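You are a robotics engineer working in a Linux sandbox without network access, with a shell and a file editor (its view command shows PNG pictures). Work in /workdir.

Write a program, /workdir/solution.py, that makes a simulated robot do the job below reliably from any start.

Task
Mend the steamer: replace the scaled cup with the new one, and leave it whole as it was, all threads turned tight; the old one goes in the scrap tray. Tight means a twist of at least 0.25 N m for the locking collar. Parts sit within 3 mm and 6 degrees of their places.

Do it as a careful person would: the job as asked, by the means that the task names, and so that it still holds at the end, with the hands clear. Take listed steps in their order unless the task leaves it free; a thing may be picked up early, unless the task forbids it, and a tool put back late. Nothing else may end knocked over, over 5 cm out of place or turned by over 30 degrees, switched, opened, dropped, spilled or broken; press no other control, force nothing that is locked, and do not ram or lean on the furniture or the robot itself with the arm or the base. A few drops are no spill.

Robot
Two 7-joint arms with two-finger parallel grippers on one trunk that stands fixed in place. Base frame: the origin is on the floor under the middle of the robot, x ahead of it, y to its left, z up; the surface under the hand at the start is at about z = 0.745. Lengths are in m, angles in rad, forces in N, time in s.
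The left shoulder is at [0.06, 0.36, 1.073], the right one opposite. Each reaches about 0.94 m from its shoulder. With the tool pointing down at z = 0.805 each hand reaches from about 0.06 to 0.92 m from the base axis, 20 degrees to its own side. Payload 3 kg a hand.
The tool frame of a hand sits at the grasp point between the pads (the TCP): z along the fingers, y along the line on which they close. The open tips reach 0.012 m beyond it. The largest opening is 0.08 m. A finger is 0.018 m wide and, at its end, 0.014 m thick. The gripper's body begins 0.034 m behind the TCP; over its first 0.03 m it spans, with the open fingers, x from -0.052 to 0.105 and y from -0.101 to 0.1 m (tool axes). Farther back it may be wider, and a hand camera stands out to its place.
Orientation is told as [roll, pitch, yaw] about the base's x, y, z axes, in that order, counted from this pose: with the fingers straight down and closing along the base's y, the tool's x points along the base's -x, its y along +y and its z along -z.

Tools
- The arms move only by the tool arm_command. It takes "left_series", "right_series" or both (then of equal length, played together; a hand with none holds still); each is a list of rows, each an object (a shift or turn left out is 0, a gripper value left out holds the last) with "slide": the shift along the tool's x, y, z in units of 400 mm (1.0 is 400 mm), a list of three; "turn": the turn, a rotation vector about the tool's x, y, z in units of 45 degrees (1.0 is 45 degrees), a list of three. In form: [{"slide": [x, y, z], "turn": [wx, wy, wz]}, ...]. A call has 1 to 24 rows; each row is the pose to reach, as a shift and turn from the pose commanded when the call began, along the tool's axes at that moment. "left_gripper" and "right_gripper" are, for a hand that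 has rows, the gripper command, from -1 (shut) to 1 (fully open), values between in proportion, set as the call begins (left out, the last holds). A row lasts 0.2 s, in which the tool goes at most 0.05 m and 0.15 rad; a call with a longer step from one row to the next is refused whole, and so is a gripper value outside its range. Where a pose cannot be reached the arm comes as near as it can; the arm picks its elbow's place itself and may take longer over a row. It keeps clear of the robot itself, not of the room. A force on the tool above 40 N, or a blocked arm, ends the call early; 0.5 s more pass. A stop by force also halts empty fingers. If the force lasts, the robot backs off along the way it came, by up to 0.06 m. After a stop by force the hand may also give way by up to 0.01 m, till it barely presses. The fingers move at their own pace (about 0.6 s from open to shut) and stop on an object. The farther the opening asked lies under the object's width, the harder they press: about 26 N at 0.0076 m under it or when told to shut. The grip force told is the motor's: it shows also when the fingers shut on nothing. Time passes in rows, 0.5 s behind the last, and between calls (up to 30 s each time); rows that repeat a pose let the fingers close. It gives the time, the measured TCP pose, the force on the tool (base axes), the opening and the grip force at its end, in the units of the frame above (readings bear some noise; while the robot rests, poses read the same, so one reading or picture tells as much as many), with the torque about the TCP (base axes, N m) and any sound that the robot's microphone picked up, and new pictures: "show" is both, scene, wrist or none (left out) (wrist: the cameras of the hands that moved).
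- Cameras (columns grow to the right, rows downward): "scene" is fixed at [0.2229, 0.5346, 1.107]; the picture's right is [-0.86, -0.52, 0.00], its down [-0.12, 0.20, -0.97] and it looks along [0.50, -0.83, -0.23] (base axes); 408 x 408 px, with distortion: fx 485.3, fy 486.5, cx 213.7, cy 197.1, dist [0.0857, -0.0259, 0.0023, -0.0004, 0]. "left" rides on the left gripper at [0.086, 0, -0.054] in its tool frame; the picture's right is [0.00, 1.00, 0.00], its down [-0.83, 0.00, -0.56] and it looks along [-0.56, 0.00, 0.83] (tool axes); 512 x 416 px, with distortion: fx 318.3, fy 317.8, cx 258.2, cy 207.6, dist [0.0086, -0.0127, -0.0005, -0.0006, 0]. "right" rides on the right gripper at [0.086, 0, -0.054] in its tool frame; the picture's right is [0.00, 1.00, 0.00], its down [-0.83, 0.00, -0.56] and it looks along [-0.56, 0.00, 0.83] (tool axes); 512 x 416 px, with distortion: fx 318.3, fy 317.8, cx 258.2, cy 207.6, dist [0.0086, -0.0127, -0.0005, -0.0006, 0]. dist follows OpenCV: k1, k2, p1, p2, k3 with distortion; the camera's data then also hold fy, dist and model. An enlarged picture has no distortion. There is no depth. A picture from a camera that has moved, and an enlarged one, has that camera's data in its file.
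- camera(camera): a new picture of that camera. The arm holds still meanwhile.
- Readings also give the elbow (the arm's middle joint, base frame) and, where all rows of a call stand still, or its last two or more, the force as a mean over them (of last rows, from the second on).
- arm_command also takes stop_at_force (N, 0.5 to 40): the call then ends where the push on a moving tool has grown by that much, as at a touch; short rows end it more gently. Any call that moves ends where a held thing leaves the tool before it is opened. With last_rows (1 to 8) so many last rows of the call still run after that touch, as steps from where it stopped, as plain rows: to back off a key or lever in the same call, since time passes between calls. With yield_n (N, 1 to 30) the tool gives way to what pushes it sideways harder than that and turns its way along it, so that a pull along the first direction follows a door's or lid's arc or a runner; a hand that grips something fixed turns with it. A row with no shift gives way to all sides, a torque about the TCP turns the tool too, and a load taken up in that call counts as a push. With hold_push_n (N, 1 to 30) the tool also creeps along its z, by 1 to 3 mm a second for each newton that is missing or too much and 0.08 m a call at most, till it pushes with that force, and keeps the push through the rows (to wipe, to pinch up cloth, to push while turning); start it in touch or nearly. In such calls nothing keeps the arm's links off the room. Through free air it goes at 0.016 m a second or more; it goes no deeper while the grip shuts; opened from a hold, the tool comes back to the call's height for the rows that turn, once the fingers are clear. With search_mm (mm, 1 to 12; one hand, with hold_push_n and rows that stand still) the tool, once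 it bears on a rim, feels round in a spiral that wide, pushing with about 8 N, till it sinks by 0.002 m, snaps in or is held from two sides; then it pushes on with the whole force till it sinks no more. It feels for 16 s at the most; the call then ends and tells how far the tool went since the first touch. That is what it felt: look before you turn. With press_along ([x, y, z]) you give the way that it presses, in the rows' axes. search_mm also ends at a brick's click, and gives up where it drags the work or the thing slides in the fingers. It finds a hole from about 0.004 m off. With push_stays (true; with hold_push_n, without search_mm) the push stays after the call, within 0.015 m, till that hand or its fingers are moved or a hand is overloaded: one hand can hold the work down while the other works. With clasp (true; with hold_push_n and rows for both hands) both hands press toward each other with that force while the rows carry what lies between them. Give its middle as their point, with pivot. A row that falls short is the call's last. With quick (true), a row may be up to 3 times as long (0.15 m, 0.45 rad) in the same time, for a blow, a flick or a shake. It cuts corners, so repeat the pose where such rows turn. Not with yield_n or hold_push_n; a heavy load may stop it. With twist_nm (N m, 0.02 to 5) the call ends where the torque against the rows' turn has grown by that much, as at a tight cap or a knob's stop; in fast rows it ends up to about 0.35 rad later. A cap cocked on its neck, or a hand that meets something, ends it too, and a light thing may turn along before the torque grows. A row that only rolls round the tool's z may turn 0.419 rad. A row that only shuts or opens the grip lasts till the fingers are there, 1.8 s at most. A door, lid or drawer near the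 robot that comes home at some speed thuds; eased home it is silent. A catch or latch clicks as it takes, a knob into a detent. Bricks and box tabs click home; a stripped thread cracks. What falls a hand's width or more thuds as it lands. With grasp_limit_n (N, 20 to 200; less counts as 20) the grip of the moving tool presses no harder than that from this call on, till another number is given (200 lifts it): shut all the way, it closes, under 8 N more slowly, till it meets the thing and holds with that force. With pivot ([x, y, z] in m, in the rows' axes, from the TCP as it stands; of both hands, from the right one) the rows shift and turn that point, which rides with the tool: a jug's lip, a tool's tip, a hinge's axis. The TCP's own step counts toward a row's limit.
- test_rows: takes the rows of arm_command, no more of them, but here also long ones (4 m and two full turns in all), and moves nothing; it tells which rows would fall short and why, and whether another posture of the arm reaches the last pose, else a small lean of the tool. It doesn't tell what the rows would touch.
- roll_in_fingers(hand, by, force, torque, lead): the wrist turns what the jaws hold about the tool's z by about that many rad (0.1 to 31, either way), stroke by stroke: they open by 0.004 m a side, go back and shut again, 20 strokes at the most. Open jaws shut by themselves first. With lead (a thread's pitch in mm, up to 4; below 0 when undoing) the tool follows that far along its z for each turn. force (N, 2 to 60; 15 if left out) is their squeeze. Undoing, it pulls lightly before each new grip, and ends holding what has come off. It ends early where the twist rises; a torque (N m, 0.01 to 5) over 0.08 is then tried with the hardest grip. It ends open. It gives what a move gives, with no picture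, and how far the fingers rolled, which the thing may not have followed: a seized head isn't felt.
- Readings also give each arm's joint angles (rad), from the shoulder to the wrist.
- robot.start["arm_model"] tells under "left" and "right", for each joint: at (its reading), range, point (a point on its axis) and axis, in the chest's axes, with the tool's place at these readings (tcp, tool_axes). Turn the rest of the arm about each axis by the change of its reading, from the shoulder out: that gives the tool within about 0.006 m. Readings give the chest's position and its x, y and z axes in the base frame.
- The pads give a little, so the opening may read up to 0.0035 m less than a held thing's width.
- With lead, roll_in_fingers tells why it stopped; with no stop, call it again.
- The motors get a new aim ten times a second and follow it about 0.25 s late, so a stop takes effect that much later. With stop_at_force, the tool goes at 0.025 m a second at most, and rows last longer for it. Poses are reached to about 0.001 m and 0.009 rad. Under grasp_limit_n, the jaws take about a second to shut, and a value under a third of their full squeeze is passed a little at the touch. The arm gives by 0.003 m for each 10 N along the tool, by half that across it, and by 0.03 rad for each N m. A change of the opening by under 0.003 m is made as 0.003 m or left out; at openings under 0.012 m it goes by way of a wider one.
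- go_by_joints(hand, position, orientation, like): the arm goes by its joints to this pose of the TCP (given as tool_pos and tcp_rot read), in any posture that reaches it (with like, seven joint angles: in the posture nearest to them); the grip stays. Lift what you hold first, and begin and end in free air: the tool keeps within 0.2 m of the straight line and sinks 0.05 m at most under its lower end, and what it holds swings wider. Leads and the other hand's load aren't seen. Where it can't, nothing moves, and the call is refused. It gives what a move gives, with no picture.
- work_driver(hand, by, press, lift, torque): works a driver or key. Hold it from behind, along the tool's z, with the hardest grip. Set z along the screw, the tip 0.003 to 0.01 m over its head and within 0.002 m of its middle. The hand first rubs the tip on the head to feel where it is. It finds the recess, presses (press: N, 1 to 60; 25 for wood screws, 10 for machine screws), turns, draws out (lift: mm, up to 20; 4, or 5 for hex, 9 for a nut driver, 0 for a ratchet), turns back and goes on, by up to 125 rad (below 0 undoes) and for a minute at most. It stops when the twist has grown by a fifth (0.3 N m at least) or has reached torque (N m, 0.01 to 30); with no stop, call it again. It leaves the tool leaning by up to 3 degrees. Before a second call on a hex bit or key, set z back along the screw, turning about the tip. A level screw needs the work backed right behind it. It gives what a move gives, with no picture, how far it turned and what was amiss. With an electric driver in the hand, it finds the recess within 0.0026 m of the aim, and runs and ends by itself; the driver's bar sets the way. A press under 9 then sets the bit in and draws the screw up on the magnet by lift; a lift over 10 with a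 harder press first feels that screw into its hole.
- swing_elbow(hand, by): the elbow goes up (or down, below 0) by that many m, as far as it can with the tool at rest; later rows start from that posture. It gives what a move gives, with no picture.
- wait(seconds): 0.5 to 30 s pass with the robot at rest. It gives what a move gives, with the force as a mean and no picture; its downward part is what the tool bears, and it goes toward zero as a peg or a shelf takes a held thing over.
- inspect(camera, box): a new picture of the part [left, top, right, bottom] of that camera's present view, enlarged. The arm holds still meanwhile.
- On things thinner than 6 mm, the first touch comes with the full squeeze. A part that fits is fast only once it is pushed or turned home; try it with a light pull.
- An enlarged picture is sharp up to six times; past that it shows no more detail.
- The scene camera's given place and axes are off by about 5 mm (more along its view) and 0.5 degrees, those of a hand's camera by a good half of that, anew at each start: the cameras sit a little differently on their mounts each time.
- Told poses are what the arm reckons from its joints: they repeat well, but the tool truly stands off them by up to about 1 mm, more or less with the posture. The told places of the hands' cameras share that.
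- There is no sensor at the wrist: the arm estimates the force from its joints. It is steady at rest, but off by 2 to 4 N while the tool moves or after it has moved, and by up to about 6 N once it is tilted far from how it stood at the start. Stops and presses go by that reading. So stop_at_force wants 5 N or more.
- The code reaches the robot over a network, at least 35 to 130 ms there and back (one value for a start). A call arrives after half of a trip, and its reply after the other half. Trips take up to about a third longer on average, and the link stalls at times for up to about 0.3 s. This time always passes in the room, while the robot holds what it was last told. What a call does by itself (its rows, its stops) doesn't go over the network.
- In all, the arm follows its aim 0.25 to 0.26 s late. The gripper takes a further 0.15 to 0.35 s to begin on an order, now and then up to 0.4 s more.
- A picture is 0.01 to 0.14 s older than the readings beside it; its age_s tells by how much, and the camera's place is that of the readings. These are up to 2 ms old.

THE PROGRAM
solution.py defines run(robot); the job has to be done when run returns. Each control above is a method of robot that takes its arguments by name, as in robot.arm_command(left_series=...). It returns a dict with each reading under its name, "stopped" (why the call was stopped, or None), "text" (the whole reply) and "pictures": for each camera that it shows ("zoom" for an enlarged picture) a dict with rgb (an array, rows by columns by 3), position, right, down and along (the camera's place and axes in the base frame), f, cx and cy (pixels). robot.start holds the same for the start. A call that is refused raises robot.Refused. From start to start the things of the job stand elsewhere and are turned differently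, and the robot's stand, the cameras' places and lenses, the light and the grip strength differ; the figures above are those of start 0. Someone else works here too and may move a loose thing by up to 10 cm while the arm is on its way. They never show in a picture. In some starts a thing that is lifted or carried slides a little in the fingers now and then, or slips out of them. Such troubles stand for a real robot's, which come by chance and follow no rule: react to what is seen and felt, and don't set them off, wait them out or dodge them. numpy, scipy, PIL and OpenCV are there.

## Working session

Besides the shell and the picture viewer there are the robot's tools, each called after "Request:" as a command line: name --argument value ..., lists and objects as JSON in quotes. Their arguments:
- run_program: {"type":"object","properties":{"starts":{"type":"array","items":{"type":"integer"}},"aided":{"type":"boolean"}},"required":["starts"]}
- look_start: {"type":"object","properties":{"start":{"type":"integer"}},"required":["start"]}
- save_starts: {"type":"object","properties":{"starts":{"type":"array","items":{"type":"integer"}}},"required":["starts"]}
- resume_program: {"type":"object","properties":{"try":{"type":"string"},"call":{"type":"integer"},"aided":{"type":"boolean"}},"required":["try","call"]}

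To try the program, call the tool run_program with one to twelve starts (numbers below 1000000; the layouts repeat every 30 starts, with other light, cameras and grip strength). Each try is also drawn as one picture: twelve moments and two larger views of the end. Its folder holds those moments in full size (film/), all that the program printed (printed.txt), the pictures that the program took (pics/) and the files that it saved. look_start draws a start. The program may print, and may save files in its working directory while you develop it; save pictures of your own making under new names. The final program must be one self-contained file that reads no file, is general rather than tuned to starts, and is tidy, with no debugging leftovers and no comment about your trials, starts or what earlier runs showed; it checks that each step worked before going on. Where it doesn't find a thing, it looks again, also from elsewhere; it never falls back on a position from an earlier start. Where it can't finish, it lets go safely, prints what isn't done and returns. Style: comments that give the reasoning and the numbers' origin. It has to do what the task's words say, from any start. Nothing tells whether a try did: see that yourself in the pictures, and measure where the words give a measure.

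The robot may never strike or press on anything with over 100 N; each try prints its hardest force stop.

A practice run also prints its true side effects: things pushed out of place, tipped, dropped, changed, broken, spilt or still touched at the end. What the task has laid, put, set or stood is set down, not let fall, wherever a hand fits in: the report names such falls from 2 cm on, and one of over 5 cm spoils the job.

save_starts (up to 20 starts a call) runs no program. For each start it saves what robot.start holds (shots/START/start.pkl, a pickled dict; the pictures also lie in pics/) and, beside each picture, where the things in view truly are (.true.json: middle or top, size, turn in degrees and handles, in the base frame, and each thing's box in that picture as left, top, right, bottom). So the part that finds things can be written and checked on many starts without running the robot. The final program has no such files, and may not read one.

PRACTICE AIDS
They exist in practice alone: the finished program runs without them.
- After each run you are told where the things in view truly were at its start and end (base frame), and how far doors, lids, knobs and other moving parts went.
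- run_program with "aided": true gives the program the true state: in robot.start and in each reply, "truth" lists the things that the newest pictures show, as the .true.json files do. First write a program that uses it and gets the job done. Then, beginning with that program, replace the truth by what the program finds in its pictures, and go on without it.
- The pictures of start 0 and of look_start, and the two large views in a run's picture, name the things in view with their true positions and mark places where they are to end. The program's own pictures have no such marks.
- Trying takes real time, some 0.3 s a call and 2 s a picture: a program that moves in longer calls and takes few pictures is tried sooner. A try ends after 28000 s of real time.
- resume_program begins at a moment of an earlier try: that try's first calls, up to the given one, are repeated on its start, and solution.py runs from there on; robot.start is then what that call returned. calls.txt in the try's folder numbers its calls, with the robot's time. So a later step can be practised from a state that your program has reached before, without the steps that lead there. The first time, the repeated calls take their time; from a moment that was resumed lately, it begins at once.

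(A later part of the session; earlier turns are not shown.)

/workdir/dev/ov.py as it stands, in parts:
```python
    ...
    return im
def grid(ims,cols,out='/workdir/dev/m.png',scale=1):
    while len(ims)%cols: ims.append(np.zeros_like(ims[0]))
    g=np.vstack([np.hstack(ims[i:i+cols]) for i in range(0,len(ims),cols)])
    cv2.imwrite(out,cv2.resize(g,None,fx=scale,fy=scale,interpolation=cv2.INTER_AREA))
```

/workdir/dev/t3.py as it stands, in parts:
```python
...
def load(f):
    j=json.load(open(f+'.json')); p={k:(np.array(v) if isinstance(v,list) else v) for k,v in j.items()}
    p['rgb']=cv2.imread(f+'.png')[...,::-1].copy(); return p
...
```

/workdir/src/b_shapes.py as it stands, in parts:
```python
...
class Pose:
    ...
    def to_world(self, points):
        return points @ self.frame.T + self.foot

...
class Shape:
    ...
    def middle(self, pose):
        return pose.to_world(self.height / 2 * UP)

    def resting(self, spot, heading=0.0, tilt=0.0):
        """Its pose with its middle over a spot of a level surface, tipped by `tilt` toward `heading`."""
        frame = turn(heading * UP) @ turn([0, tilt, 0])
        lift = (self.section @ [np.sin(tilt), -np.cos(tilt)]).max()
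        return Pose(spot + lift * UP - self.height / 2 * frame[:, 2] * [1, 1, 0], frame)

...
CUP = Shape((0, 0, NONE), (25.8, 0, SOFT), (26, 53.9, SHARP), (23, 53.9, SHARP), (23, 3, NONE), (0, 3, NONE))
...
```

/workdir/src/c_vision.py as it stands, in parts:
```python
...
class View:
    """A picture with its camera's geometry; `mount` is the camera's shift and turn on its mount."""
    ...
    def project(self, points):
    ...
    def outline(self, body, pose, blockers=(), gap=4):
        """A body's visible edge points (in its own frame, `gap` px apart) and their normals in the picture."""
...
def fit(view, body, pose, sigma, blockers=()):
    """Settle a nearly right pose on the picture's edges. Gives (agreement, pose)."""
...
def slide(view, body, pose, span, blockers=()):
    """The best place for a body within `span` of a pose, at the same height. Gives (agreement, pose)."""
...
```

```bash
cd /workdir; cat src/e_job.py | head -430
```

```text
# ------------------------------------------------------------------------------------ the job

TRAY = Shape((0, 0, NONE), (80, 0, NONE), (80, 18, NONE), (0, 18, NONE))  # as a thing to keep clear of
SURE = 0.5        # agreement: true matches from close by reach 0.65 and more, chance ones 0.35
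TOUCH = 6         # N: the force reading wanders by up to 4 N while the tool moves
PITCH = 0.003     # of the collar's thread
THREAD = 4 * np.pi
STROKE = 3.8      # rad: well inside the 5.7 that the last joint has
HOLD_DOWN = 24    # N: the base is loose and turns at 0.2 N m; pressed so, it stands 1 N m
STEADY = 10       # N: enough to keep the base from being dragged while the collar runs free
TIGHT = 0.55      # N m: the 0.25 asked for, and twice the 0.15 by which the reading may be off
LOW = BOARD + 0.015  # parts are carried so low that one which slips stays upright
PINCH_RADIUS = 0.052  # where the hood's wall is, 17 mm under its rim
PINCH_SIDE = 1.2  # rad round from the near side, where the leaning hand would line up with the forearm


class Job:
    """Knows where everything is, and does the steps."""

    def __init__(self, robot):
        self.robot = robot
        self.left, self.right = self.arms = Arm(robot, 'left'), Arm(robot, 'right')
        self.old_cup, self.new_cup = (Part(name, CUP, 0.085, 0.045, 0.045, grip_height=0.054, width=0.052,
                                           tilts=(0.0, np.pi / 2, np.pi)) for name in ('scaled cup', 'new cup'))
        self.basket = Part('herb basket', BASKET, 0.099, 0.083, 0.083, grip_height=0.030, width=0.051)
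        self.collar = Part('locking collar', COLLAR, 0.087, 0.081, 0.075, grip_height=0.059, width=0.055,
                           tilts=(0.0, np.pi / 2 + 0.21))
        # The hood is wider than the hand opens, so it is pinched by its wall, under the rim.
        self.hood = Part('face hood', HOOD, 0.148, 0.138, 0.136, grip_height=0.072, width=0.003, opening=0.03)
        self.parts = self.old_cup, self.new_cup, self.basket, self.collar, self.hood
        self.stack = {part: part.seat for part in self.parts if part is not self.new_cup}  # on the base
        self.wound = THREAD  # how far the collar is screwed on
        self.base = self.tray = self.spots = None

    # What is where

    def steamer(self):
        return [(BASE, 0.0)] + [(part.shape, height) for part, height in self.stack.items()]

    def top(self):
        return max(height + shape.height for shape, height in self.steamer())

    def things(self, but=None):
        """Everything known to stand on the table, as (shape, pose)."""
        things = [(part.shape, part.pose) for part in self.parts if part.pose and part is not but]
        if self.base and but is not self.base:
            things += [(shape, self.base.raised(height)) for shape, height in self.steamer()]
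        if self.tray is not None:
            things.append((TRAY, Pose(self.tray)))
        return things

    def gaps(self, points, place, frame, but=None):
        """The room between the hand at that pose and each thing."""
        points = Pose(place, frame).to_world(points)
        return np.array([shape.distance(pose.to_local(points)).min() if apart(place, pose.foot) < 0.38 else 1.0
                         for shape, pose in self.things(but)] + [1.0])

    # Getting about

    def travel(self, arm, place, frame):
        """Up, across and down, no higher than it takes to pass everything by 25 mm."""
        points, start, first = arm.points(), arm.place, arm.frame
        angle, axes = arm.swing(place, frame)

        def clearances(place, frame):
            return np.r_[self.gaps(points, place, frame), place[2] + (points @ frame[2]).min() - BOARD]

        room = np.minimum(0.028, np.minimum(clearances(start, first), clearances(place, frame))) - 0.003
        shares = np.linspace(0, 1, int(np.linalg.norm(place - start) / 0.02 + angle / 0.15) + 2)
        for height in np.arange(min(start[2], place[2]), 1.2, 0.005):
            a, b = np.r_[start[:2], max(start[2], height)], np.r_[place[:2], max(place[2], height)]
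            if all((clearances(a + share * (b - a), axes(share)) > room).all() for share in shares):
                break
        pace = 0.025 if arm.load else 0.045
        if a[2] > start[2]:
            arm.go(a, first, pace)
        if b[2] > place[2]:
            arm.go(b, frame, pace)
            arm.tuck_elbow()
        arm.go(place, frame, pace)
        arm.tuck_elbow()

    def pass_low(self, arm, far):
        """Take the load low beside the steamer on the way to or from a place, so it is high for least long."""
        way = (far - self.base.foot) * [1, 1, 0]
        points = arm.points()
        for distance in np.arange(0.11, np.linalg.norm(way) - 0.04, 0.01):
            spot = np.r_[(self.base.foot + distance * unit(way))[:2], LOW]
            pose = arm.carrying(arm.load.shape.resting(spot, arm.heading(spot)))
            if self.gaps(points, *pose).min() > 0.018 and arm.stretch(*pose) < EASY_REACH:
                return self.travel(arm, *pose)

    def rest(self, arm):
        """High on its own side, out of the other arm's way."""
        place = arm.shoulder + [0.28, 0.02 * arm.outward, 0.07]
        if np.linalg.norm(arm.place - place) > 0.02:
            self.travel(arm, place, facing(0.0))

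    def arm_for(self, *points):
        """The arm that holds a part, else the one with least to stretch for these places, made ready."""
        arm = min(self.arms, key=lambda arm: 0 if arm.load else max(apart(arm.shoulder, point) for point in points))
        self.rest(self.right if arm is self.left else self.left)
        if not arm.calibrated:
            self.calibrate(arm)
        return arm

    def choose(self, arm, options, but=None):
        """Of (cost, poses, ...) the one that is in easy reach, leaves the hand room, and costs least."""
        points = arm.points()

        def price(option):
            cost, poses = option[:2]
            cost += 200 * max(0, max(arm.stretch(*pose) for pose in poses) - EASY_REACH)
            cost += 10 * max(0, abs(arm.twist(*poses[0])) - 2.4)
            return cost + 150 * max(0, 0.02 - self.gaps(points, *poses[0], but).min())

        ranked = sorted(options, key=price)
        return next((option for option in ranked[:20] if arm.reaches(*option[1][0])), ranked[0])

    def turns(self, part):
        """How far the hand may be turned from its arm's heading for that part."""
        return np.linspace(-0.4, 0.4, 5) if part is self.hood else np.linspace(-1.6, 1.6, 17)

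    # Looking

    def look_at(self, arm, body, pose, distance, lean=0.0, spin=0.0):
        """A picture of a body from above its top, the hand leaning as far as its reach demands."""
        top = max(height + shape.height for shape, height in body)
        aim = pose.to_world(0.45 * top * UP)
        for lean in np.arange(lean, 0.8, 0.05):
            frame = facing(arm.heading(aim), lean, spin)
            sight = frame @ [-np.sin(0.5), 0, np.cos(0.5)]  # a little above the picture's middle, clear of the fingers
            lowest = ((arm.points() - CAMERA) @ frame[2]).min()
            away = max(distance, (0.55 * top + 0.015 - lowest) / -sight[2])
            place = aim - away * sight - frame @ CAMERA
            if arm.stretch(place, frame) < EASY_REACH:
                break
        self.travel(arm, place, frame)
        return arm.look()

    def overviews(self, arm, around):
        """Wide pictures of the table round a place, each from somewhere else."""
        for shift in ((-0.12, 0.0), (-0.15, -0.15), (-0.3, 0.15), (-0.4, -0.05)):
            place = np.array([np.clip(around[0] + shift[0], 0.3, 0.62), around[1] + shift[1] * arm.outward, 1.12])
            place[1] = arm.outward * np.clip(place[1] * arm.outward, -0.1, 0.4)
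            self.travel(arm, place, facing(np.arctan2(around[1] - place[1], 0.5)))
            yield arm.look()

    def blockers(self, arm, but):
        held = [(arm.load.shape, arm.load_pose())] if arm.load else []
        return held + [(shape, pose) for shape, pose in self.things(but) if shape is not TRAY]

    def guesses(self, arm, body, tilts, around, but):
        """The likeliest poses of a body in wide pictures, where nothing else is known to stand."""
        shape, blockers = body[0][0], self.blockers(arm, but)
        for view in self.overviews(arm, around):
            hits = [hit for start in attitudes(shape, np.r_[around[:2], BOARD], tilts)
                    for hit in scan(view, body, start, 0.2, blockers)[:3]]
            taken = [(other.middle(pose), 0.75 * (shape.radius + other.radius)) for other, pose in blockers]
            for score, pose in sorted(hits, key=lambda hit: -hit[0]):
                if score < 0.35 or len(taken) > len(blockers) + 1:
                    break
                if all(apart(shape.middle(pose), middle) > room for middle, room in taken):
                    taken.append((shape.middle(pose), 0.03))
                    yield pose

    def close_look(self, arm, body, tilts, guess, but):
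        """The exact pose of a body if it rests within 20 mm of the guess, or None."""
        shape, blockers = body[0][0], self.blockers(arm, but)
        middle = shape.middle(guess)
        # Only a look along a lying part tells its mouth from its foot.
        spin = wrap(2 * (guess.heading - arm.heading(middle))) / 2 if 1 < guess.tilt < 2 else 0.0
        view = self.look_at(arm, body, guess, 0.16 + shape.radius, spin=spin)
        levels = [TRAY_FLOOR] if self.tray is not None and apart(middle, self.tray) < 0.05 else [BOARD, TABLE]
        starts = [slide(view, body, start, 0.02, blockers)[1]
                  for level in levels for start in attitudes(shape, np.r_[middle[:2], level], tilts)]
        score, pose = likeliest(view, body, starts, LYING, blockers)
        return pose if score > SURE else None

    def seek(self, arm, body, tilts, last, but):
        """Look where a body was last; if it is gone, look round for it."""
        pose = self.close_look(arm, body, tilts, last, but)
        if pose is None:
            for guess in self.guesses(arm, body, tilts, last.foot, but):
                pose = self.close_look(arm, body, tilts, guess, but)
                if pose:
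                    break
        if pose and 1 < pose.tilt < 2:
            pose = self.close_look(arm, body, tilts, pose, but)
        return pose

    def see_steamer(self, arm):
        pose = self.seek(arm, self.steamer(), (0.0,), self.base, self.base)
        if pose is None:
            raise Mishap('the steamer is not to be found as it should be')
        self.base = pose

    def steamer_in(self, arm, view):
        """Whether a picture shows the steamer standing where it was; notes its exact place."""
        body, blockers = self.steamer(), self.blockers(arm, self.base)
        score, pose = fit(view, body, slide(view, body, self.base, 0.012, blockers)[1], STANDING, blockers)
        if score > SURE:
            self.base = pose
        return score > SURE

    def on_steamer(self, arm, part):
        """The pose of a part that has fallen on the steamer, at rest or cocked, or None."""
        view = self.look_at(arm, self.steamer() + [(part.shape, part.entry)], self.base, 0.22)
        blockers = self.blockers(arm, part)
        starts = [self.base.raised(height) for height in np.arange(part.rest, part.entry + 0.003, 0.003)]
        for tilt, heading, height in lattice([0.15, 0.35], np.arange(8) * np.pi / 4, part.entry + np.array([-0.004, 0.002])):
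            cocked = Pose(self.base.raised(height).foot, turn(heading * UP) @ turn([0, tilt, 0]))
            starts.append(slide(view, part.body, cocked, 0.018, blockers)[1])
        score, pose = likeliest(view, part.body, starts, FREE, blockers)
        print('! on_steamer', part.name, round(score, 2), (self.base.raised(part.rest).to_local(pose.foot) * 1000).round(1), np.degrees(pose.tilt).round(1))
        return pose if score > SURE else None

    def see_part(self, arm, part):
        """Find a part that is in no hand. One that got away over the steamer may be on it again."""
        if part.fallen and apart(part.pose.foot, self.base.foot) < 0.07:
            pose = self.on_steamer(arm, part)
            if pose and np.linalg.norm(pose.foot - self.base.raised(part.rest).foot) < 0.003 and pose.tilt < 0.06:
                self.stack[part], part.pose, part.fallen = part.rest, None, False
                return
            if pose:
                part.pose = pose
                return
        if part.pose.foot[2] > BOARD + part.shape.height or part.fallen and part.pose.tilt < 0.6:
            part.pose = Pose([*part.pose.foot[:2], BOARD])
        pose = self.seek(arm, part.body, part.tilts if part.fallen else (0.0,), part.pose, part)
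        if pose is None:
            raise Mishap(f'the {part.name} is not to be found')
        part.pose, part.fallen = pose, pose.tilt > 1
        if part.fallen: print('! fallen', part.name, part.shape.middle(pose).round(3), np.degrees([pose.tilt, pose.heading]).round())

    def see_tray(self, arm):
        for view in self.overviews(arm, self.tray):
            tray = find_tray(view)
            if tray is not None:
                self.tray = tray
                return
        raise Mishap('the scrap tray is not to be found')

    def see_load(self, arm, view):
        """Measure how the load sits in the fingers. If the picture is no good, the last measure stands."""
        score, pose = find_held(view, arm.load.body, arm.load_pose(), Pose(arm.place, arm.frame))
        if score > 0.3:
            arm.note_load(pose)

    def survey(self):
        """Find the steamer, the new cup, the tray and room to put things down."""
        middle = Pose([0.72, 0.0, BOARD])  # of what the two hands reach together
        views = []
        for ahead, aside in ((0.40, 0.2), (0.52, 0.16), (0.33, 0.33)):
            for arm in sorted(self.arms, key=lambda arm: abs(arm.place[1])):
                self.travel(arm, np.array([ahead, aside * arm.outward, 1.15]), facing(-aside * arm.outward))
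            views += [arm.look() for arm in self.arms]
            score, self.base = max((hit for view in views for hit in scan(view, self.steamer(), middle, 0.32)[:1]),
                                   key=lambda hit: hit[0])
            if score < SURE:
                self.base = None
                continue
            hits = [hit for view in views for hit in scan(view, self.new_cup.body, self.base, 0.4, self.things())]
            score, cup = max((hit for hit in hits if apart(hit[1].foot, self.base.foot) > 0.085), key=lambda hit: hit[0])
            trays = [tray for tray in map(find_tray, views) if tray is not None]
            if score > SURE and trays:
                self.new_cup.pose, self.tray, self.spots = cup, trays[-1], bare_spots(views)
                return
        raise Stuck('the steamer, the new cup and the tray are not all to be found')

    def calibrate(self, arm):
        """Measure how the camera sits on the hand, from views of the steamer with the hand turned."""
        self.see_steamer(arm)
        views, poses, body = [], [], self.steamer()
        for distance, lean, spin in ((0.22, 0, 1.3), (0.22, 0, -1.3), (0.22, 0, 0), (0.28, 0.3, 0), (0.36, 0, 0)):
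            views.append(self.look_at(arm, body, self.base, distance, lean, spin))
            start = slide(views[-1], body, self.base, 0.02)[1]
            score, pose = fit(views[-1], body, start, np.array([0.008] * 3 + [FIXED] * 3))
            if score < SURE:
                raise Mishap('the steamer has been moved')
            poses.append(pose)
        score, mount, pose = calibrate(views, body, poses, arm.mount)
        if score < SURE:
            raise Mishap('the views of the steamer do not agree')
        arm.mount, arm.calibrated, self.base = mount, True, pose

    # Taking and putting

    def grip_pose(self, arm, part, heading, lean):
        """The tool's place, from the foot of an upright part, and its axes."""
        if part is self.hood:
            heading -= PINCH_SIDE * arm.outward
            inward = np.array([np.cos(heading), np.sin(heading), 0.0])
            return part.grip_height * UP - PINCH_RADIUS * inward, facing(heading, HOOD_SLOPE, np.pi / 2 * arm.outward)
        # A leaning finger reaches deeper with its corner; only 14 mm of a cup stand out of the base.
        corner = 0.012 * (np.cos(lean) - 1) + 0.009 * np.sin(lean)
        return (part.grip_height + corner) * UP, facing(heading, lean)

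    def grasp(self, arm, part, pose, goal):
        """Close the fingers on a standing part, leaning so that the same grip also reaches the goal."""
        heading = arm.heading(pose.foot)
        cocked = turn(np.cross(UP, pose.axis) / np.sinc(pose.tilt / np.pi))
        options = []
        for lean, offset in lattice(np.arange(0, 0.65, 0.08), self.turns(part)):
            place, frame = self.grip_pose(arm, part, heading + offset, lean)
            there = self.grip_pose(arm, part, arm.heading(goal), lean)
            poses = [(pose.foot + cocked @ place + rise * UP, cocked @ frame) for rise in (0.0, 0.06)]
            options.append((4 * lean + abs(offset), poses + [(goal + there[0], there[1])], heading + offset))
        _, poses, heading = self.choose(arm, options, but=self.base if part in self.stack else part)
        self.approach(arm, part, *poses[0])
        self.shut_on(arm, part)
        self.take_up(arm, part, Pose(pose.foot, cocked @ turn(heading * UP)))

    def before(self, part, place, frame):
        """Where the TCP is, backed off along the fingers, when their tips clear the part by 15 mm."""
        pose = self.base.raised(self.stack[part]) if part in self.stack else part.pose
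        points = (pose.to_world(part.shape.surface()) - place) @ frame
        return place + (points[abs(points[:, 0]) < 0.025, 2].min() - 0.027) * frame[:, 2] if part is not self.hood \
            else place - 0.046 * frame[:, 2]

    def approach(self, arm, part, place, frame):
        """Bring the open fingers round a part, after a last look that it is still there."""
        self.travel(arm, self.before(part, place, frame), frame)
        arm.set_fingers(part.opening)
        body, pose, but = (self.steamer(), self.base, self.base) if part in self.stack else (part.body, part.pose, part)
        score, seen = fit(arm.look(), body, pose, STANDING, self.blockers(arm, but))
        if score < 0.4 or apart(seen.foot, pose.foot) > 0.003:
            raise Mishap(f'the {part.name} is no longer where it was')
        if arm.move(place, frame, 0.005, stop_at_force=TOUCH) and np.linalg.norm(arm.place - place) > 0.002:
            raise Mishap(f'the fingers met something on their way to the {part.name}')

    def shut_on(self, arm, part):
        arm.set_fingers(0.0)
        if not arm.grips(part):
            raise Mishap(f'the fingers missed the {part.name}')

    def take_up(self, arm, part, pose):
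        """From now on the part rides with the hand; the pose's heading marks the way that the hand faces."""
        arm.load, part.pose = part, None
        arm.note_load(pose)
        self.stack.pop(part, None)

    def lower(self, arm, height):
        """Lower the load till it is borne; gives how far above that height its foot has stopped."""
        for force in (TOUCH, TOUCH + 2):  # the first stop may be the reading's noise
            drop = arm.load_pose().foot[2] - height + 0.004
            arm.move(arm.place - drop * UP, pace=0.004, stop_at_force=force)
            short = arm.load_pose().foot[2] - height
            if short < 0.002:
                break
        return short

    def let_go(self, arm, part):
        arm.load = None
        arm.set_fingers(part.opening)
        arm.go(self.before(part, arm.place, arm.frame), pace=0.015)

    def set_down(self, arm, spot, tilt=0.0, turns=None):
        """Stand the load on a spot (or lay it there), turned from the arm's heading by one of `turns`."""
        part = arm.load
        low = np.r_[spot[:2], max(LOW, spot[2] + 0.015) if spot[2] < TRAY_FLOOR else TRAY_RIM + 0.008]
        options = [(abs(offset), [arm.carrying(part.shape.resting(low, arm.heading(spot) + offset, tilt))], offset)
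                   for offset in (self.turns(part) if turns is None else turns)]
        _, poses, offset = self.choose(arm, options)
        self.travel(arm, *poses[0])
        self.see_load(arm, arm.look())
        heading = arm.heading(spot) + offset
        arm.go(*arm.carrying(part.shape.resting(spot + 0.012 * UP, heading, tilt)), 0.005)
        pose = part.shape.resting(spot, heading, tilt)
        if self.lower(arm, pose.foot[2]) > 0.004:
            raise Mishap(f'something is in the way where the {part.name} was to stand')
        part.pose, part.fallen = pose, tilt > 0
        self.let_go(arm, part)

    def stand_up(self, arm, part):
        """Turn a fallen part one step toward upright, or else take it to where there is room for that.

        The hand takes it leaning sideways with the camera low, and sets it down leaning the other
        way. The leans are those at which the gripper's body just clears the table at both ends.
        """
        pose, middle = part.pose, part.shape.middle(part.pose)
        step = int(np.argmin(abs(np.array(part.tilts) - pose.tilt)))
        lying = part.tilts[step] < np.pi
        options = []
        for heading in [pose.heading] if lying else arm.heading(middle) + np.arange(12) * np.pi / 6:
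            held = Pose(pose.foot, turn(heading * UP) @ turn([0, part.tilts[step], 0]))
            end = held.to_world((part.grip_height - 0.01 if lying else 0.01) * UP)
            if 1.0 < abs(wrap(heading - arm.heading(middle))) < 2.2:
                options.append((0, [(end, facing(heading + np.pi, 0.45 if lying else 0.62))], held, step - 1))
            for lean in (0.0, 0.15, 0.3):
                tip = facing(arm.heading(middle), lean) @ facing(arm.heading(middle)).T
                for spin in (0, np.pi):
                    options.append((1 + 4 * lean, [(middle if lying else end, tip @ facing(heading + spin))], held, step))
                    if lying and part.shape is CUP:  # by its ends, at the top of its rim
                        options.append((1.5 + 4 * lean, [(middle + 0.021 * UP, tip @ facing(heading + spin + np.pi / 2))], held, step))
        _, poses, held, step = self.choose(arm, options, but=part)
        self.approach(arm, part, *poses[0])
        self.shut_on(arm, part)
        spot = self.free_spot(arm, part)
        self.take_up(arm, part, held)
        arm.go(arm.place + 0.025 * UP, pace=0.008)
        self.set_down(arm, spot, part.tilts[step], np.pi / 2 * np.array([0.8, 1, 1.2, -0.8, -1, -1.2]))

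    def find_upright(self, arm, part):
        for _ in range(5):
            self.see_part(arm, part)
            if not part.pose or part.pose.tilt < 1:
                return
            self.stand_up(arm, part)
        raise Stuck(f'the {part.name} cannot be stood up')

    def free_spot(self, arm, part):
        """Bare table near the steamer, with room for the hand between it and everything else."""
        reach = apart(self.spots, arm.shoulder)
        # Nearer than 0.55 m the hand would line up with the forearm; beyond 0.75 m it has to lean.
        cost = apart(self.spots, self.base.foot) + 5 * np.maximum(0, abs(reach - 0.65) - 0.1)
        cost += 5 * np.maximum(0, -0.18 - self.spots[:, 1] * arm.outward)  # the other arm rests there
        for shape, pose in self.things(part):
            cost += 4 * np.maximum(0, 0.13 + shape.radius + part.shape.radius - apart(self.spots, pose.foot))
        return self.spots[cost.argmin()]

    def lift_off(self, arm):
        """Draw the load straight up off the steamer, and see that it came alone."""
        part, place, height = arm.load, arm.place, arm.load_pose().foot[2] - self.base.foot[2]
        arm.go(place + (self.top() + 0.012 - height) * UP, pace=0.008)
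        view = arm.look()
        self.see_load(arm, view)
        if not self.steamer_in(arm, view):
            arm.move(place, pace=0.004, stop_at_force=15)
            self.stack[part] = height
```

```bash
cd /workdir; cat src/e_job.py | tail -n +431; cat dev/build.sh dev/trace.py dev/show.sh
```

```text
            self.let_go(arm, part)
            raise Mishap(f'the {part.name} has not come off alone')

    def fetch(self, arm, part, goal):
        """Get a part into the hand, from wherever it was last seen."""
        if part in self.stack:
            self.see_steamer(arm)
        pose = part.pose or self.base.raised(self.stack[part])
        if part is self.collar and part in self.stack:
            self.unscrew(arm)
        else:
            self.grasp(arm, part, pose, goal)
        if apart(pose.foot, self.base.foot) < 0.05:
            self.lift_off(arm)
        else:
            arm.go(arm.place + max(LOW - pose.foot[2], 0.02) * UP, pace=0.005)

    def over_steamer(self, arm, height):
        """The tool's pose with the load upright on the steamer's axis."""
        return arm.carrying(arm.load.shape.resting(self.base.foot + height * UP, arm.heading(self.base.foot)))

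    def line_up(self, arm):
        """Bring the load over the steamer, measuring both in one picture."""
        self.pass_low(arm, arm.load_pose().foot)
        place, frame = self.over_steamer(arm, self.top() + 0.016)
        if arm.load is not self.hood:
            place -= 0.1 * frame[:, 2] * [1, 1, 0]  # a leaning camera sees the base only from farther back
        self.travel(arm, place, frame)
        view = arm.look()
        self.see_load(arm, view)
        if not self.steamer_in(arm, view):
            self.see_steamer(arm)
            raise Mishap('the steamer was not seen past the load')
        self.travel(arm, *self.over_steamer(arm, self.top() + 0.01))

    def put_on(self, arm):
        """Lower the load onto the steamer till it rests, and let go."""
        part = arm.load
        self.line_up(arm)
        arm.move(*self.over_steamer(arm, part.entry + 0.004), 0.004, stop_at_force=TOUCH)
        rest = self.base.foot[2] + part.rest
        short = self.lower(arm, rest)
        if short > 0.003 and part is not self.hood:
            print('! search', part.name, short)
            arm.press(8, rows=3, search_mm=3)
            arm.press(1)
            short = self.lower(arm, rest)
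        if short > 0.003:
            raise Mishap(f'the {part.name} has caught {short * 1000:.0f} mm short of its place')
        self.stack[part], part.fallen = part.rest, False
        self.let_go(arm, part)

    # The collar's thread

    def wind(self, angle):
        """Keep count of how far the collar is screwed on, and so of its height."""
        self.wound += angle
        self.stack[self.collar] = self.collar.rest - np.clip(self.wound, 0, THREAD) * PITCH / (2 * np.pi)

    def grip_collar(self, arm, way, again):
        """Take hold of the collar at the beginning of a stroke that way (1 is anticlockwise)."""
        place = self.base.foot + (self.stack[self.collar] + self.collar.grip_height) * UP
        frame = facing(arm.heading(place), 0.0, arm.easy_spin - way * STROKE / 2)
        if again:
            # Turning has centred the hand on the thread better than any picture, so it stays there.
            arm.press(1)
            place[:2] = arm.place[:2]
            arm.set_fingers(self.collar.opening)
            arm.roll(-way * STROKE * 0.9, 0.4)
            arm.go(place, frame)
        else:
            self.approach(arm, self.collar, place, frame)
        self.shut_on(arm, self.collar)

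    def unscrew(self, arm):
        again = False
        while not again or self.wound > -2:  # a third of a turn to spare
            self.grip_collar(arm, 1, again)
            angle = STROKE
            if not again:
                arm.press(HOLD_DOWN)
                angle -= arm.roll(0.6, 0.05, hold_push_n=HOLD_DOWN)[1]
            arm.press(STEADY)
            if arm.roll(angle, 0.2, hold_push_n=STEADY)[0]:
                raise Mishap('the collar does not turn')
            self.wind(-STROKE)
            again = True
        arm.press(1)
        self.wound = 0.0
        heading = arm.heading(arm.place) + arm.easy_spin + STROKE / 2
        self.take_up(arm, self.collar, COLLAR.resting(self.base.raised(self.collar.rest).foot, heading))

    def tighten(self, arm):
        arm.roll(-0.2, 0.05, hold_push_n=HOLD_DOWN)
        idle = arm.read('torque')[2]
        for _ in range(2):
            if arm.roll(-1.6, 0.07, hold_push_n=HOLD_DOWN, twist_nm=0.3)[0]:
                break
        else:
            return False
        for _ in range(40):
            arm.roll(-0.012, 0.006, hold_push_n=HOLD_DOWN)
            if arm.read('torque')[2] - idle > TIGHT:
                return True
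        return False

    # The steps. Each one begins from what is known, so it can be begun again after a mishap.

    def take_off(self, part):
        arm = self.arm_for(self.base.foot)
        if part.pose:
            self.find_upright(arm, part)
        spot = self.free_spot(arm, part)
        if not arm.load:
            self.fetch(arm, part, spot)
        self.carry_away(arm, spot)

    def carry_away(self, arm, spot):
        if apart(arm.place, self.base.foot) < 0.08:
            self.pass_low(arm, spot)
        self.set_down(arm, spot)

    def scrap(self):
        arm = self.arm_for(self.base.foot, self.tray)
        if not arm.load:
            self.see_tray(arm)
            if self.old_cup.pose:
                self.find_upright(arm, self.old_cup)
            self.fetch(arm, self.old_cup, self.tray + 0.05 * UP)
        self.carry_away(arm, self.tray)

    def put_in(self, part):
        arm = self.arm_for(self.base.foot, (part.pose or self.base).foot)
        if part.pose:
            self.find_upright(arm, part)
        if part.pose:
            self.fetch(arm, part, self.base.foot + (self.top() + 0.018) * UP)
        if arm.load:
            self.put_on(arm)

    def screw_down(self):
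        arm = self.arm_for(self.base.foot)
        self.see_steamer(arm)
        for stroke in range(6):
            self.grip_collar(arm, -1, stroke > 0)
            if self.wound + STROKE < THREAD - 0.8:  # well short of the seat it can go quickly
                arm.press(STEADY)
                self.wind(-arm.roll(-STROKE, 0.2, hold_push_n=STEADY, twist_nm=0.5)[1])
                continue
            arm.press(HOLD_DOWN)
            if self.tighten(arm):
                arm.press(1)
                self.wind(THREAD - self.wound)
                self.let_go(arm, self.collar)
                return
        raise Stuck('the collar does not come tight')

    def press_hood(self):
        """Push the hood home with the open fingers in its funnel, which keeps the push in the middle."""
        arm = self.arm_for(self.base.foot)
        inside = self.base.foot + (self.hood.seat + 0.079) * UP
        options = [(lean, [(inside + 0.035 * UP, facing(arm.heading(inside), lean))]) for lean in np.arange(0, 0.26, 0.05)]
        self.travel(arm, *self.choose(arm, options)[1][0])
        arm.set_fingers(0.07)
        arm.move(inside - 0.006 * UP, pace=0.005, stop_at_force=TOUCH)
        for force in (24, 32):
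            arm.press(force, rows=10)
            if arm.heard('snap'):
                break
        snapped = arm.heard('snap')
        arm.press(1)
        arm.go(inside + 0.035 * UP, pace=0.01)
        if not snapped:
            raise Mishap('the hood has not snapped on')
        self.stack[self.hood] = self.hood.seat

    def steps(self):
        yield 'find the things', self.survey
        for part in self.hood, self.collar, self.basket:
            yield f'take off the {part.name}', lambda: self.take_off(part)
        yield 'scrap the scaled cup', self.scrap
        for part in self.new_cup, self.basket, self.collar:
            yield f'put on the {part.name}', lambda: self.put_in(part)
        yield 'tighten the collar', self.screw_down
        yield 'put on the face hood', lambda: self.put_in(self.hood)
        yield 'press the hood home', self.press_hood
        yield 'clear the hands', lambda: [self.rest(arm) for arm in self.arms]

    def back_off(self):
        """After a mishap: let things settle, open fingers that carry nothing, and rise clear of the work."""
        reply = self.robot.wait(seconds=1.0)
        for arm in self.arms:
            arm.reply = reply
            if arm.place[2] < 1.0:
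                if arm.load:
                    arm.move(arm.place + 0.04 * UP, pace=0.008)
                else:
                    arm.set_fingers(0.03 if arm.width < 0.035 else 0.072)
                    arm.move(arm.place - 0.04 * arm.frame[:, 2], pace=0.01)


def run(robot):
    job = Job(robot)
    for name, step in job.steps():
        print(name)
        for attempt in range(4):
            try:
                if attempt:
                    job.back_off()
                step()
                break
            except Mishap as trouble:
                print('MISHAP', trouble)
            except Stuck as trouble:
                print('Not done:', name, '-', trouble)
                return
        else:
            print('Not done:', name)
            return
#!/bin/bash
cd /workdir; cat src/[a-e]_*.py "$@" > solution.py; python3 -m pyflakes solution.py 2>/dev/null; python3 -c "import ast;ast.parse(open('solution.py').read())"

# ---- development tracing (not part of the final program)
import sys as _sys, time as _time, pickle as _pickle
import builtins as _b
_log=open('trace.txt','w')
def print(*a):
    t=' '.join(str(x) for x in a); _b.print(t,file=_log,flush=True)
    if t.startswith(('MISHAP','Not','!')) or ' - ' in t[:60] or _LOUD: _b.print(f'[{_N[0]}]',t[:200])
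_LOUD=False; _N=[0]
def _f(v,n=4): return '['+' '.join(f'%.{n}f'%x for x in v)+']'
class _Proxy:
    def __init__(s,r): s.r=r; s.start=r.start; s.Refused=r.Refused; s.n=0; s.truth={}
    def __getattr__(s,name):
        def call(**k):
            o=getattr(s.r,name)(**k); s.n+=1; _N[0]=s.n
            fr=_sys._getframe(1); names=[]
            while fr and len(names)<5:
                if fr.f_code.co_name not in('play','move','<lambda>','<listcomp>','look'): names.append(fr.f_code.co_name)
                fr=fr.f_back
            h=k.get('camera') or ('left' if name=='wait' else None) or k.get('hand') or ('left' if 'left_series' in k else 'right')
            if name=='test_rows':
                if 'short' in o['text']: print(f'#{s.n} test',o['text'][:150])
            elif name in('camera','inspect'):
                s.truth={t['name']:t for t in o.get('truth') or [] if 'centre' in t}
                print(f'#{s.n} pic {h}','<'.join(names[:3]),' '.join(f"{n.split()[-1] if 'cup' not in n else n[:3]}={_f(t['centre'],3)}{t['tilt'] or ''}y{t['yaw']:.0f}" for n,t in s.truth.items() if n not in('leaflet','grey work board','vent lid')))
            else:
                L=[l for l in o['text'].split('\n') if not l.startswith(('left_','right_','chest','t:','truth','pictures')) and 'joints allow' not in l and 'stops so far' not in l]
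                L=' | '.join(L).replace("; the commanded pose now lies on the row's line, as far along as the tool got",'').replace('the force on the tool changed by as much as was asked','force')
                print(f'#{s.n} {o["t"]} {h[0]}','<'.join(names[:3]),_f(o[h+'_tool_pos']),_f(o[h+'_tcp_rot'],2),'F',_f(o[h+'_force'],0),'Tz %.2f'%o[h+'_torque'][2],'w',o[h+'_grip_width'],'el %.2f'%o[h+'_elbow'][1],'q'+_f(o[h+'_joint angles'],1),L[:300])
            return o
        return call
def _wrap(name,show):
    f=globals()[name]
    def g(*a,**k):
        r=f(*a,**k)
        if 'find_held' not in [x.name for x in __import__('traceback').extract_stack(limit=5)]: print('      ',name,show(r,a))
        return r
    globals()[name]=g
_wrap('fit',lambda r,a:'%.2f %s'%(r[0],_f(r[1].foot)))
_wrap('find_held',lambda r,a:'%.2f %s tilt %.1f  shift %s'%(r[0],_f(r[1].foot),np.degrees(r[1].tilt),_f((r[1].foot-a[2].foot)@a[3].frame*1e3,1)))
_wrap('calibrate',lambda r,a:'%.2f %s %s'%(r[0],_f(r[1]*1e3,1),_f(r[2].foot)))
_wrap('find_tray',lambda r,a:r)
_run=run
def run(robot):
    _run(_Proxy(robot))
#!/bin/bash
# usage: show.sh RUNPREFIX from to
d=$(ls -d /workdir/runs/$1* | tail -1); cut -c1-400 $(find $d -name trace.txt | head -1) | awk -v a=${2:-0} -v b=${3:-9999} '/^#/{n=substr($1,2)+0} n>=a&&n<=b' | if [ -z "$4" ]; then sed 's/ \(new\|base\|hood\|collar\|basket\|sca\|tray\|top\)=.*//'; else cat; fi | cut -c1-${W:-220}
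```

```bash
cd /workdir; cat dev/t3.py; ls runs/031_start15 runs/031_start15/pics | head -80; dev/show.sh 031_start15 108 130 t
```

```text
import sys,json,time,numpy as np,cv2
sys.path.insert(0,'/workdir')
import solution as S
def load(f):
    j=json.load(open(f+'.json')); p={k:(np.array(v) if isinstance(v,list) else v) for k,v in j.items()}
    p['rgb']=cv2.imread(f+'.png')[...,::-1].copy(); return p
if __name__=='__main__':
    d='/workdir/runs/031_start15/pics/'
    print(list(load(d+'144_right').keys()))
    base=S.Pose([0.761,-0.089,S.BOARD]); bl=[(S.BASE,base)]
    for n in ('144','147','149','154','156'):
        try: v=S.View(load(d+n+'_right'),np.zeros(6))
        except Exception as e: print(n,e); continue
        t=time.time()
        hits=[h for st in S.attitudes(S.CUP,np.array([0.7225,-0.215,S.BOARD]),(0,np.pi/2,np.pi)) for h in S.scan(v,[(S.CUP,0.)],st,0.2 if v.eye[2]>1.1 else 0.04,bl)[:3]]
        hits.sort(key=lambda h:-h[0])
        print(n,v.eye.round(2),'%.1fs'%(time.time()-t))
        for sc,p in hits[:6]:
            f=S.fit(v,[(S.CUP,0.)],p,S.LYING,bl)
            print('   %.2f'%sc,S.CUP.middle(p).round(3),np.degrees([p.tilt,p.heading]).round(),'-> %.2f'%f[0],S.CUP.middle(f[1]).round(3),np.degrees(f[1].heading).round(),len(v.outline([(S.CUP,0.)],f[1],bl)[0]))
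runs/031_start15:
calls.txt
film
film.png
pics
printed.txt
solution.py
trace.txt

runs/031_start15/pics:
000_left.json
000_left.png
000_right.json
000_right.png
000_scene.json
000_scene.png
003_left.json
003_left.png
004_right.json
004_right.png
008_right.json
008_right.png
011_right.json
011_right.png
015_right.json
015_right.png
017_right.json
017_right.png
020_right.json
020_right.png
022_right.json
022_right.png
024_right.json
024_right.png
031_right.json
031_right.png
036_right.json
036_right.png
041_right.json
041_right.png
048_right.json
048_right.png
052_right.json
052_right.png
091_right.json
091_right.png
097_right.json
097_right.png
104_right.json
104_right.png
108_right.json
108_right.png
113_right.json
113_right.png
118_right.json
118_right.png
125_right.json
125_right.png
127_right.json
127_right.png
131_right.json
131_right.png
136_right.json
136_right.png
144_right.json
144_right.png
147_right.json
147_right.png
149_right.json
149_right.png
153_right.json
153_right.png
155_right.json
155_right.png
157_right.json
157_right.png
159_right.json
159_right.png
164_right.json
164_right.png
#108 pic right approach<grasp<fetch new=[0.684 0.191 0.781]y-165 collar=[0.378 0.180 0.781]y-57 hood=[0.527 -0.028 0.789]y-73 sca=[0.761 -0.089 0.826]y-91 base=[0.761 -0.089 0.796]y-90 tray=[0.675 -0.365 0.765]y-90
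       fit 0.84 [0.7623 -0.0906 0.7533]
#109 174.2 r approach<grasp<fetch [0.7622 -0.0905 0.8523] [0.01 0.00 0.36] F [-1 0 0] Tz 0.25 w 0.0718 el -0.27 q[0.2 0.9 0.2 1.3 -0.2 1.0 0.1] 
#110 176.1 r set_fingers<shut_on<grasp [0.7620 -0.0901 0.8529] [0.00 0.00 0.36] F [-1 1 0] Tz 0.10 w 0.051 el -0.27 q[0.3 0.9 0.2 1.3 -0.2 1.0 0.1] 
#111 178.3 r go<lift_off<fetch [0.7618 -0.0902 0.9049] [0.00 0.00 0.36] F [0 1 -2] Tz -0.04 w 0.051 el -0.28 q[0.2 0.8 0.2 1.2 -0.1 1.1 0.1] 
#112 pic right lift_off<fetch<scrap new=[0.684 0.191 0.781]y-165 collar=[0.378 0.180 0.781]y-57 hood=[0.527 -0.028 0.789]y-73 sca=[0.761 -0.089 0.878]y-91 base=[0.761 -0.089 0.796]y-90 tray=[0.675 -0.365 0.765]y-90
       find_held 0.72 [0.7624 -0.0903 0.8500] tilt 0.0  shift [-0.7 0.4 0.6]
       fit 0.89 [0.7623 -0.0908 0.7533]
#114 180.4 r go<hop<travel [0.7225 -0.2149 0.8855] [-0.00 0.00 0.19] F [-1 0 -0] Tz 0.13 w 0.0286 el -0.32 q[0.1 0.6 0.1 1.7 -0.1 0.8 0.1] stopped in row 5 (right hand): the held thing left the tool; the commanded pose i
MISHAP the scaled cup slipped out of the fingers
#115 182.0 l back_off<run<run [0.3409 0.3797 1.1434] [0.00 -0.00 -0.00] F [0 1 -1] Tz -0.06 w 0.0799 el 0.38 q[0.1 -0.9 -0.1 2.6 -0.1 1.4 0.0] 
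#116 183.2 r set_fingers<back_off<run [0.7226 -0.2147 0.8855] [-0.00 0.00 0.19] F [-1 -1 -0] Tz 0.15 w 0.03 el -0.32 q[0.1 0.6 0.1 1.7 -0.1 0.8 0.1] 
#117 185.0 r back_off<run<run [0.7221 -0.2150 0.9261] [-0.00 0.00 0.19] F [-1 -0 -0] Tz -0.13 w 0.03 el -0.33 q[0.1 0.6 0.1 1.7 -0.1 0.9 0.1] 
#118 187.3 r go<hop<travel [0.5564 -0.3639 1.1188] [-0.00 0.00 0.00] F [-1 0 0] Tz 0.04 w 0.03 el -0.36 q[-0.1 -0.2 0.0 2.2 0.0 1.2 -0.0] 
#119 pic right overviews<see_tray<scrap new=[0.684 0.191 0.781]y-165 basket=[0.779 -0.549 0.759]y-125 collar=[0.378 0.180 0.781]y-57 hood=[0.527 -0.028 0.789]y-73 sca=[0.725 -0.186 0.780]90y-16 tray=[0.675 -0.365 0.765]y
       find_tray [ 0.67625 -0.365    0.7575 ]
#120 189.9 r go<hop<travel [0.7204 -0.2154 0.8931] [0.00 0.00 0.22] F [-2 -2 1] Tz 0.15 w 0.03 el -0.32 q[0.1 0.6 0.1 1.7 -0.1 0.9 0.1] 
#121 190.9 r go<hop<travel [0.7210 -0.2160 0.8875] [0.00 -0.00 0.21] F [-2 -1 2] Tz 0.20 w 0.03 el -0.32 q[0.1 0.6 0.1 1.7 -0.1 0.8 0.1] 
#122 pic right look_at<close_look<seek new=[0.684 0.191 0.781]y-165 collar=[0.378 0.180 0.781]y-57 hood=[0.527 -0.028 0.789]y-73 sca=[0.725 -0.186 0.780]90y-16 base=[0.761 -0.089 0.796]y-90 tray=[0.675 -0.365 0.765]y-90
       fit 0.17 [0.7132 -0.1992 0.7536]
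       fit 0.17 [0.7174 -0.1954 0.7451]
#123 193.2 r go<hop<travel [0.6026 -0.2140 1.1196] [0.00 -0.01 0.00] F [-2 1 1] Tz 0.10 w 0.03 el -0.34 q[0.1 0.0 0.1 1.9 -0.0 1.2 0.3] 
#124 pic right overviews<guesses<seek new=[0.684 0.191 0.781]y-165 basket=[0.779 -0.549 0.759]y-125 collar=[0.378 0.180 0.781]y-57 hood=[0.527 -0.028 0.789]y-73 sca=[0.725 -0.186 0.780]90y-16 base=[0.761 -0.089 0.796]y-9
#125 197.3 r go<hop<travel [0.9010 -0.3564 0.8792] [-0.00 -0.29 0.01] F [-2 1 1] Tz 0.12 w 0.03 el -0.36 q[-0.0 1.1 0.1 1.0 -0.1 0.8 0.0] 
#126 198.6 r go<hop<travel [0.9025 -0.3553 0.8823] [-0.00 -0.29 0.01] F [-2 0 0] Tz 0.11 w 0.03 el -0.36 q[-0.0 1.1 0.1 1.0 -0.1 0.8 0.0] 
#127 pic right look_at<close_look<seek new=[0.684 0.191 0.781]y-165 collar=[0.378 0.180 0.781]y-57 hood=[0.527 -0.028 0.789]y-73 tray=[0.675 -0.365 0.765]y-90 base=[0.761 -0.089 0.796]y-90
       fit 0.29 [0.9519 -0.3549 0.7534]
       fit 0.25 [0.9587 -0.3551 0.7448]
#128 200.8 r go<hop<travel [0.7071 -0.1832 0.8863] [0.00 -0.01 0.26] F [-1 -1 -0] Tz 0.13 w 0.03 el -0.31 q[0.1 0.6 0.1 1.7 -0.1 0.8 0.1] 
#129 pic right look_at<close_look<seek new=[0.684 0.191 0.781]y-165 collar=[0.378 0.180 0.781]y-57 hood=[0.527 -0.028 0.789]y-73 sca=[0.725 -0.186 0.780]90y-16 base=[0.761 -0.089 0.796]y-90 tray=[0.675 -0.365 0.765]y-90
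       fit 0.31 [0.7123 -0.1839 0.7535]
       fit 0.23 [0.7164 -0.1811 0.7452]
#130 203.3 r go<hop<travel [0.5745 -0.0642 1.1202] [-0.01 0.01 -0.29] F [-1 -2 0] Tz 0.07 w 0.03 el -0.31 q[0.4 0.1 0.2 1.8 -0.0 1.2 0.8] 
```

```bash
cd /workdir; python3 - <<'E'
import sys; sys.path.insert(0,'dev')
from t3 import *
d='/workdir/runs/031_start15/pics/'
ims=[]
for n in ('144','147','149'):
    p=load(d+n+'_right'); v=S.View(p,np.zeros(6))
    row=[]
    for h in (73,-107):
        st=S.CUP.resting(np.array([0.725,-0.186,S.BOARD]),np.radians(h),np.pi/2)
        st=S.slide(v,[(S.CUP,0.)],st,0.02)[1]
        sc,pose=S.fit(v,[(S.CUP,0.)],st,S.LYING)
        pts,nr=v.outline([(S.CUP,0.)],pose)
        px=v.project(pose.to_world(pts))
        c=v.project(S.CUP.middle(pose)).astype(int)
        R=90 if n!='147' else 50
        x0,y0=max(c[0]-R,0),max(c[1]-R,0)
        im=p['rgb'][y0:y0+2*R,x0:x0+2*R].copy()
        k=360/(2*R)
        im=cv2.resize(im,None,fx=k,fy=k,interpolation=cv2.INTER_CUBIC)
        for q in px: cv2.circle(im,tuple(((q-[x0,y0]+0.5)*k).astype(int)),1,(255,0,0),-1)
        o=np.zeros((360,360,3),np.uint8); o[:im.shape[0],:im.shape[1]]=im[:360,:360]
        cv2.putText(o,f'{n} h{h} {sc:.2f} n{len(pts)}',(5,15),0,0.5,(0,0,255),1)
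        row.append(o)
    ims.append(np.vstack(row))
cv2.imwrite('dev/m.png',np.hstack(ims)[...,::-1])
E
```

```text
(no output)
```

View /workdir/dev/m.png

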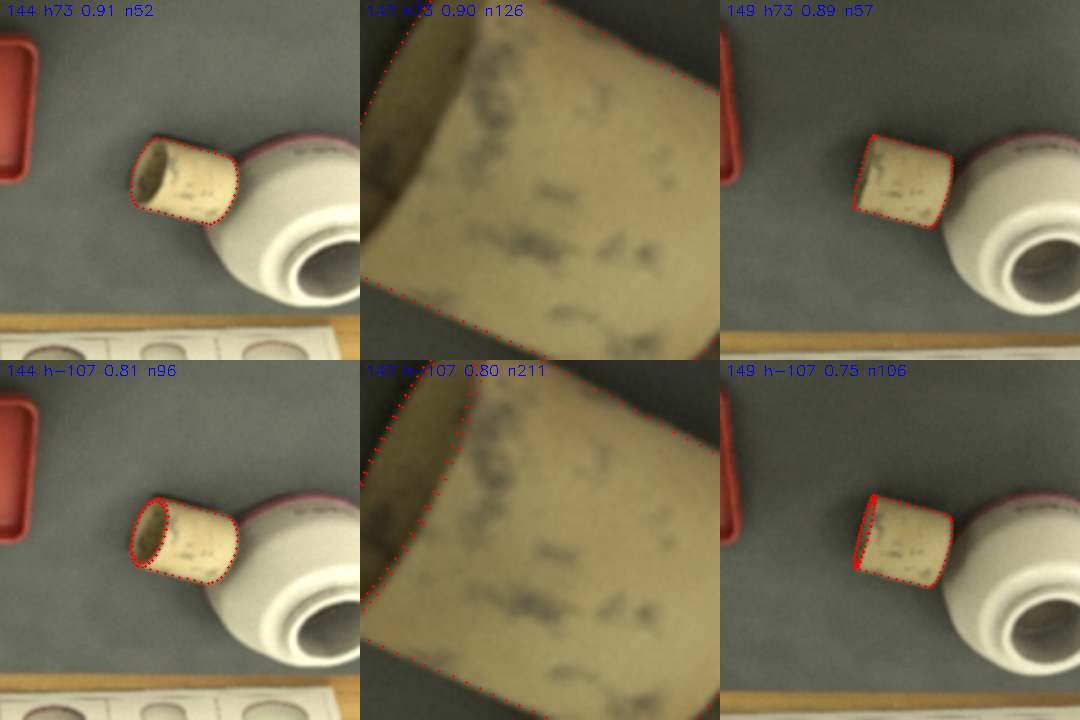

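```bash
cd /workdir; dev/build.sh dev/trace.py; cp -r src dev/src_v3
```

```text
(no output)
```

Request:
run_program --starts '[15,2,12,5]' --aided true

```text
start 15: the program ran to its end; ended at 434 s after 278 calls; force stops 0; side effects: none; picture: runs/032_start15/film.png
truly, at the start (base frame, m): new cup middle [0.684, 0.191, 0.781], turned -165.0 degrees; vent lid middle [0.76, -0.09, 0.872], turned -90.0 degrees; locking collar middle [0.76, -0.09, 0.866], turned -90.0 degrees; face hood middle [0.76, -0.09, 0.935], turned -90.0 degrees; scrap top [0.675, -0.365, 0.758], turned -90.0 degrees
truly, at the end (base frame, m): new cup middle [0.764, -0.088, 0.826], turned 172.0 degrees; vent lid middle [0.764, -0.088, 0.872], turned -92.0 degrees; locking collar middle [0.764, -0.088, 0.866], turned -102.0 degrees; face hood middle [0.764, -0.088, 0.935], turned -90.0 degrees; scaled cup middle [0.677, -0.361, 0.785], turned -111.0 degrees; scrap top [0.676, -0.364, 0.758], turned -90.0 degrees

start 2: the program ran to its end; ended at 409 s after 261 calls; force stops 0; side effects: none; picture: runs/032_start2/film.png
truly, at the start (base frame, m): new cup middle [0.689, 0.251, 0.781], turned 165.0 degrees; vent lid middle [0.76, 0.11, 0.872], turned -90.0 degrees; locking collar middle [0.76, 0.11, 0.866], turned -90.0 degrees; face hood middle [0.76, 0.11, 0.935], turned -90.0 degrees; scrap top [0.675, -0.165, 0.758], turned -90.0 degrees; scrap tray middle [0.675, -0.165, 0.765], turned -90.0 degrees
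truly, at the end (base frame, m): vent lid middle [0.763, 0.106, 0.872], turned -90.0 degrees; locking collar middle [0.763, 0.108, 0.866], turned -9.0 degrees; face hood middle [0.763, 0.108, 0.935], turned -89.0 degrees; scaled cup middle [0.676, -0.163, 0.785], turned -110.0 degrees; scrap top [0.676, -0.165, 0.758], turned -90.0 degrees

start 12: the program ran to its end; ended at 475 s after 323 calls; force stops 0; side effects: none; picture: runs/032_start12/film.png
truly, at the start (base frame, m): new cup middle [0.635, 0.272, 0.781], turned -37.0 degrees; vent lid middle [0.66, 0.01, 0.872], turned -90.0 degrees; locking collar middle [0.66, 0.01, 0.866], turned -90.0 degrees; face hood middle [0.66, 0.01, 0.935], turned -90.0 degrees; scrap top [0.575, -0.265, 0.758], turned -90.0 degrees; scrap tray middle [0.575, -0.265, 0.765], turned -90.0 degrees; steamer base middle [0.66, 0.01, 0.796], turned -90.0 degrees; leaflet middle [0.915, -0.09, 0.878], turned -89.0 degrees; grey work board middle [0.64, -0.01, 0.749], turned -90.0 degrees
truly, at the end (base frame, m): vent lid middle [0.663, 0.007, 0.872], turned -92.0 degrees; locking collar middle [0.664, 0.007, 0.866], turned -10.0 degrees; face hood middle [0.664, 0.007, 0.935], turned -93.0 degrees; scaled cup middle [0.577, -0.263, 0.785], turned -110.0 degrees; scrap top [0.576, -0.265, 0.758], turned -90.0 degrees
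[304] MISHAP the face hood has caught 7 mm short of its place

start 5: the program ran to its end; ended at 456 s after 292 calls; force stops 0; side effects: none; picture: runs/032_start5/film.png
truly, at the start (base frame, m): new cup middle [0.695, 0.196, 0.781], turned -55.0 degrees; vent lid middle [0.71, -0.04, 0.872], turned -90.0 degrees; locking collar middle [0.71, -0.04, 0.866], turned -90.0 degrees; face hood middle [0.71, -0.04, 0.935], turned -90.0 degrees; scrap top [0.625, -0.315, 0.758], turned -90.0 degrees; scrap tray middle [0.625, -0.315, 0.765], turned -90.0 degrees
truly, at the end (base frame, m): new cup middle [0.714, -0.038, 0.826], turned -76.0 degrees; vent lid middle [0.714, -0.037, 0.872], turned -90.0 degrees; locking collar middle [0.714, -0.038, 0.866], turned -101.0 degrees; face hood middle [0.714, -0.038, 0.935], turned -84.0 degrees; scaled cup middle [0.627, -0.311, 0.785], turned -110.0 degrees; scrap top [0.626, -0.314, 0.758], turned -90.0 degrees
[145] MISHAP the new cup is no longer where it was
```

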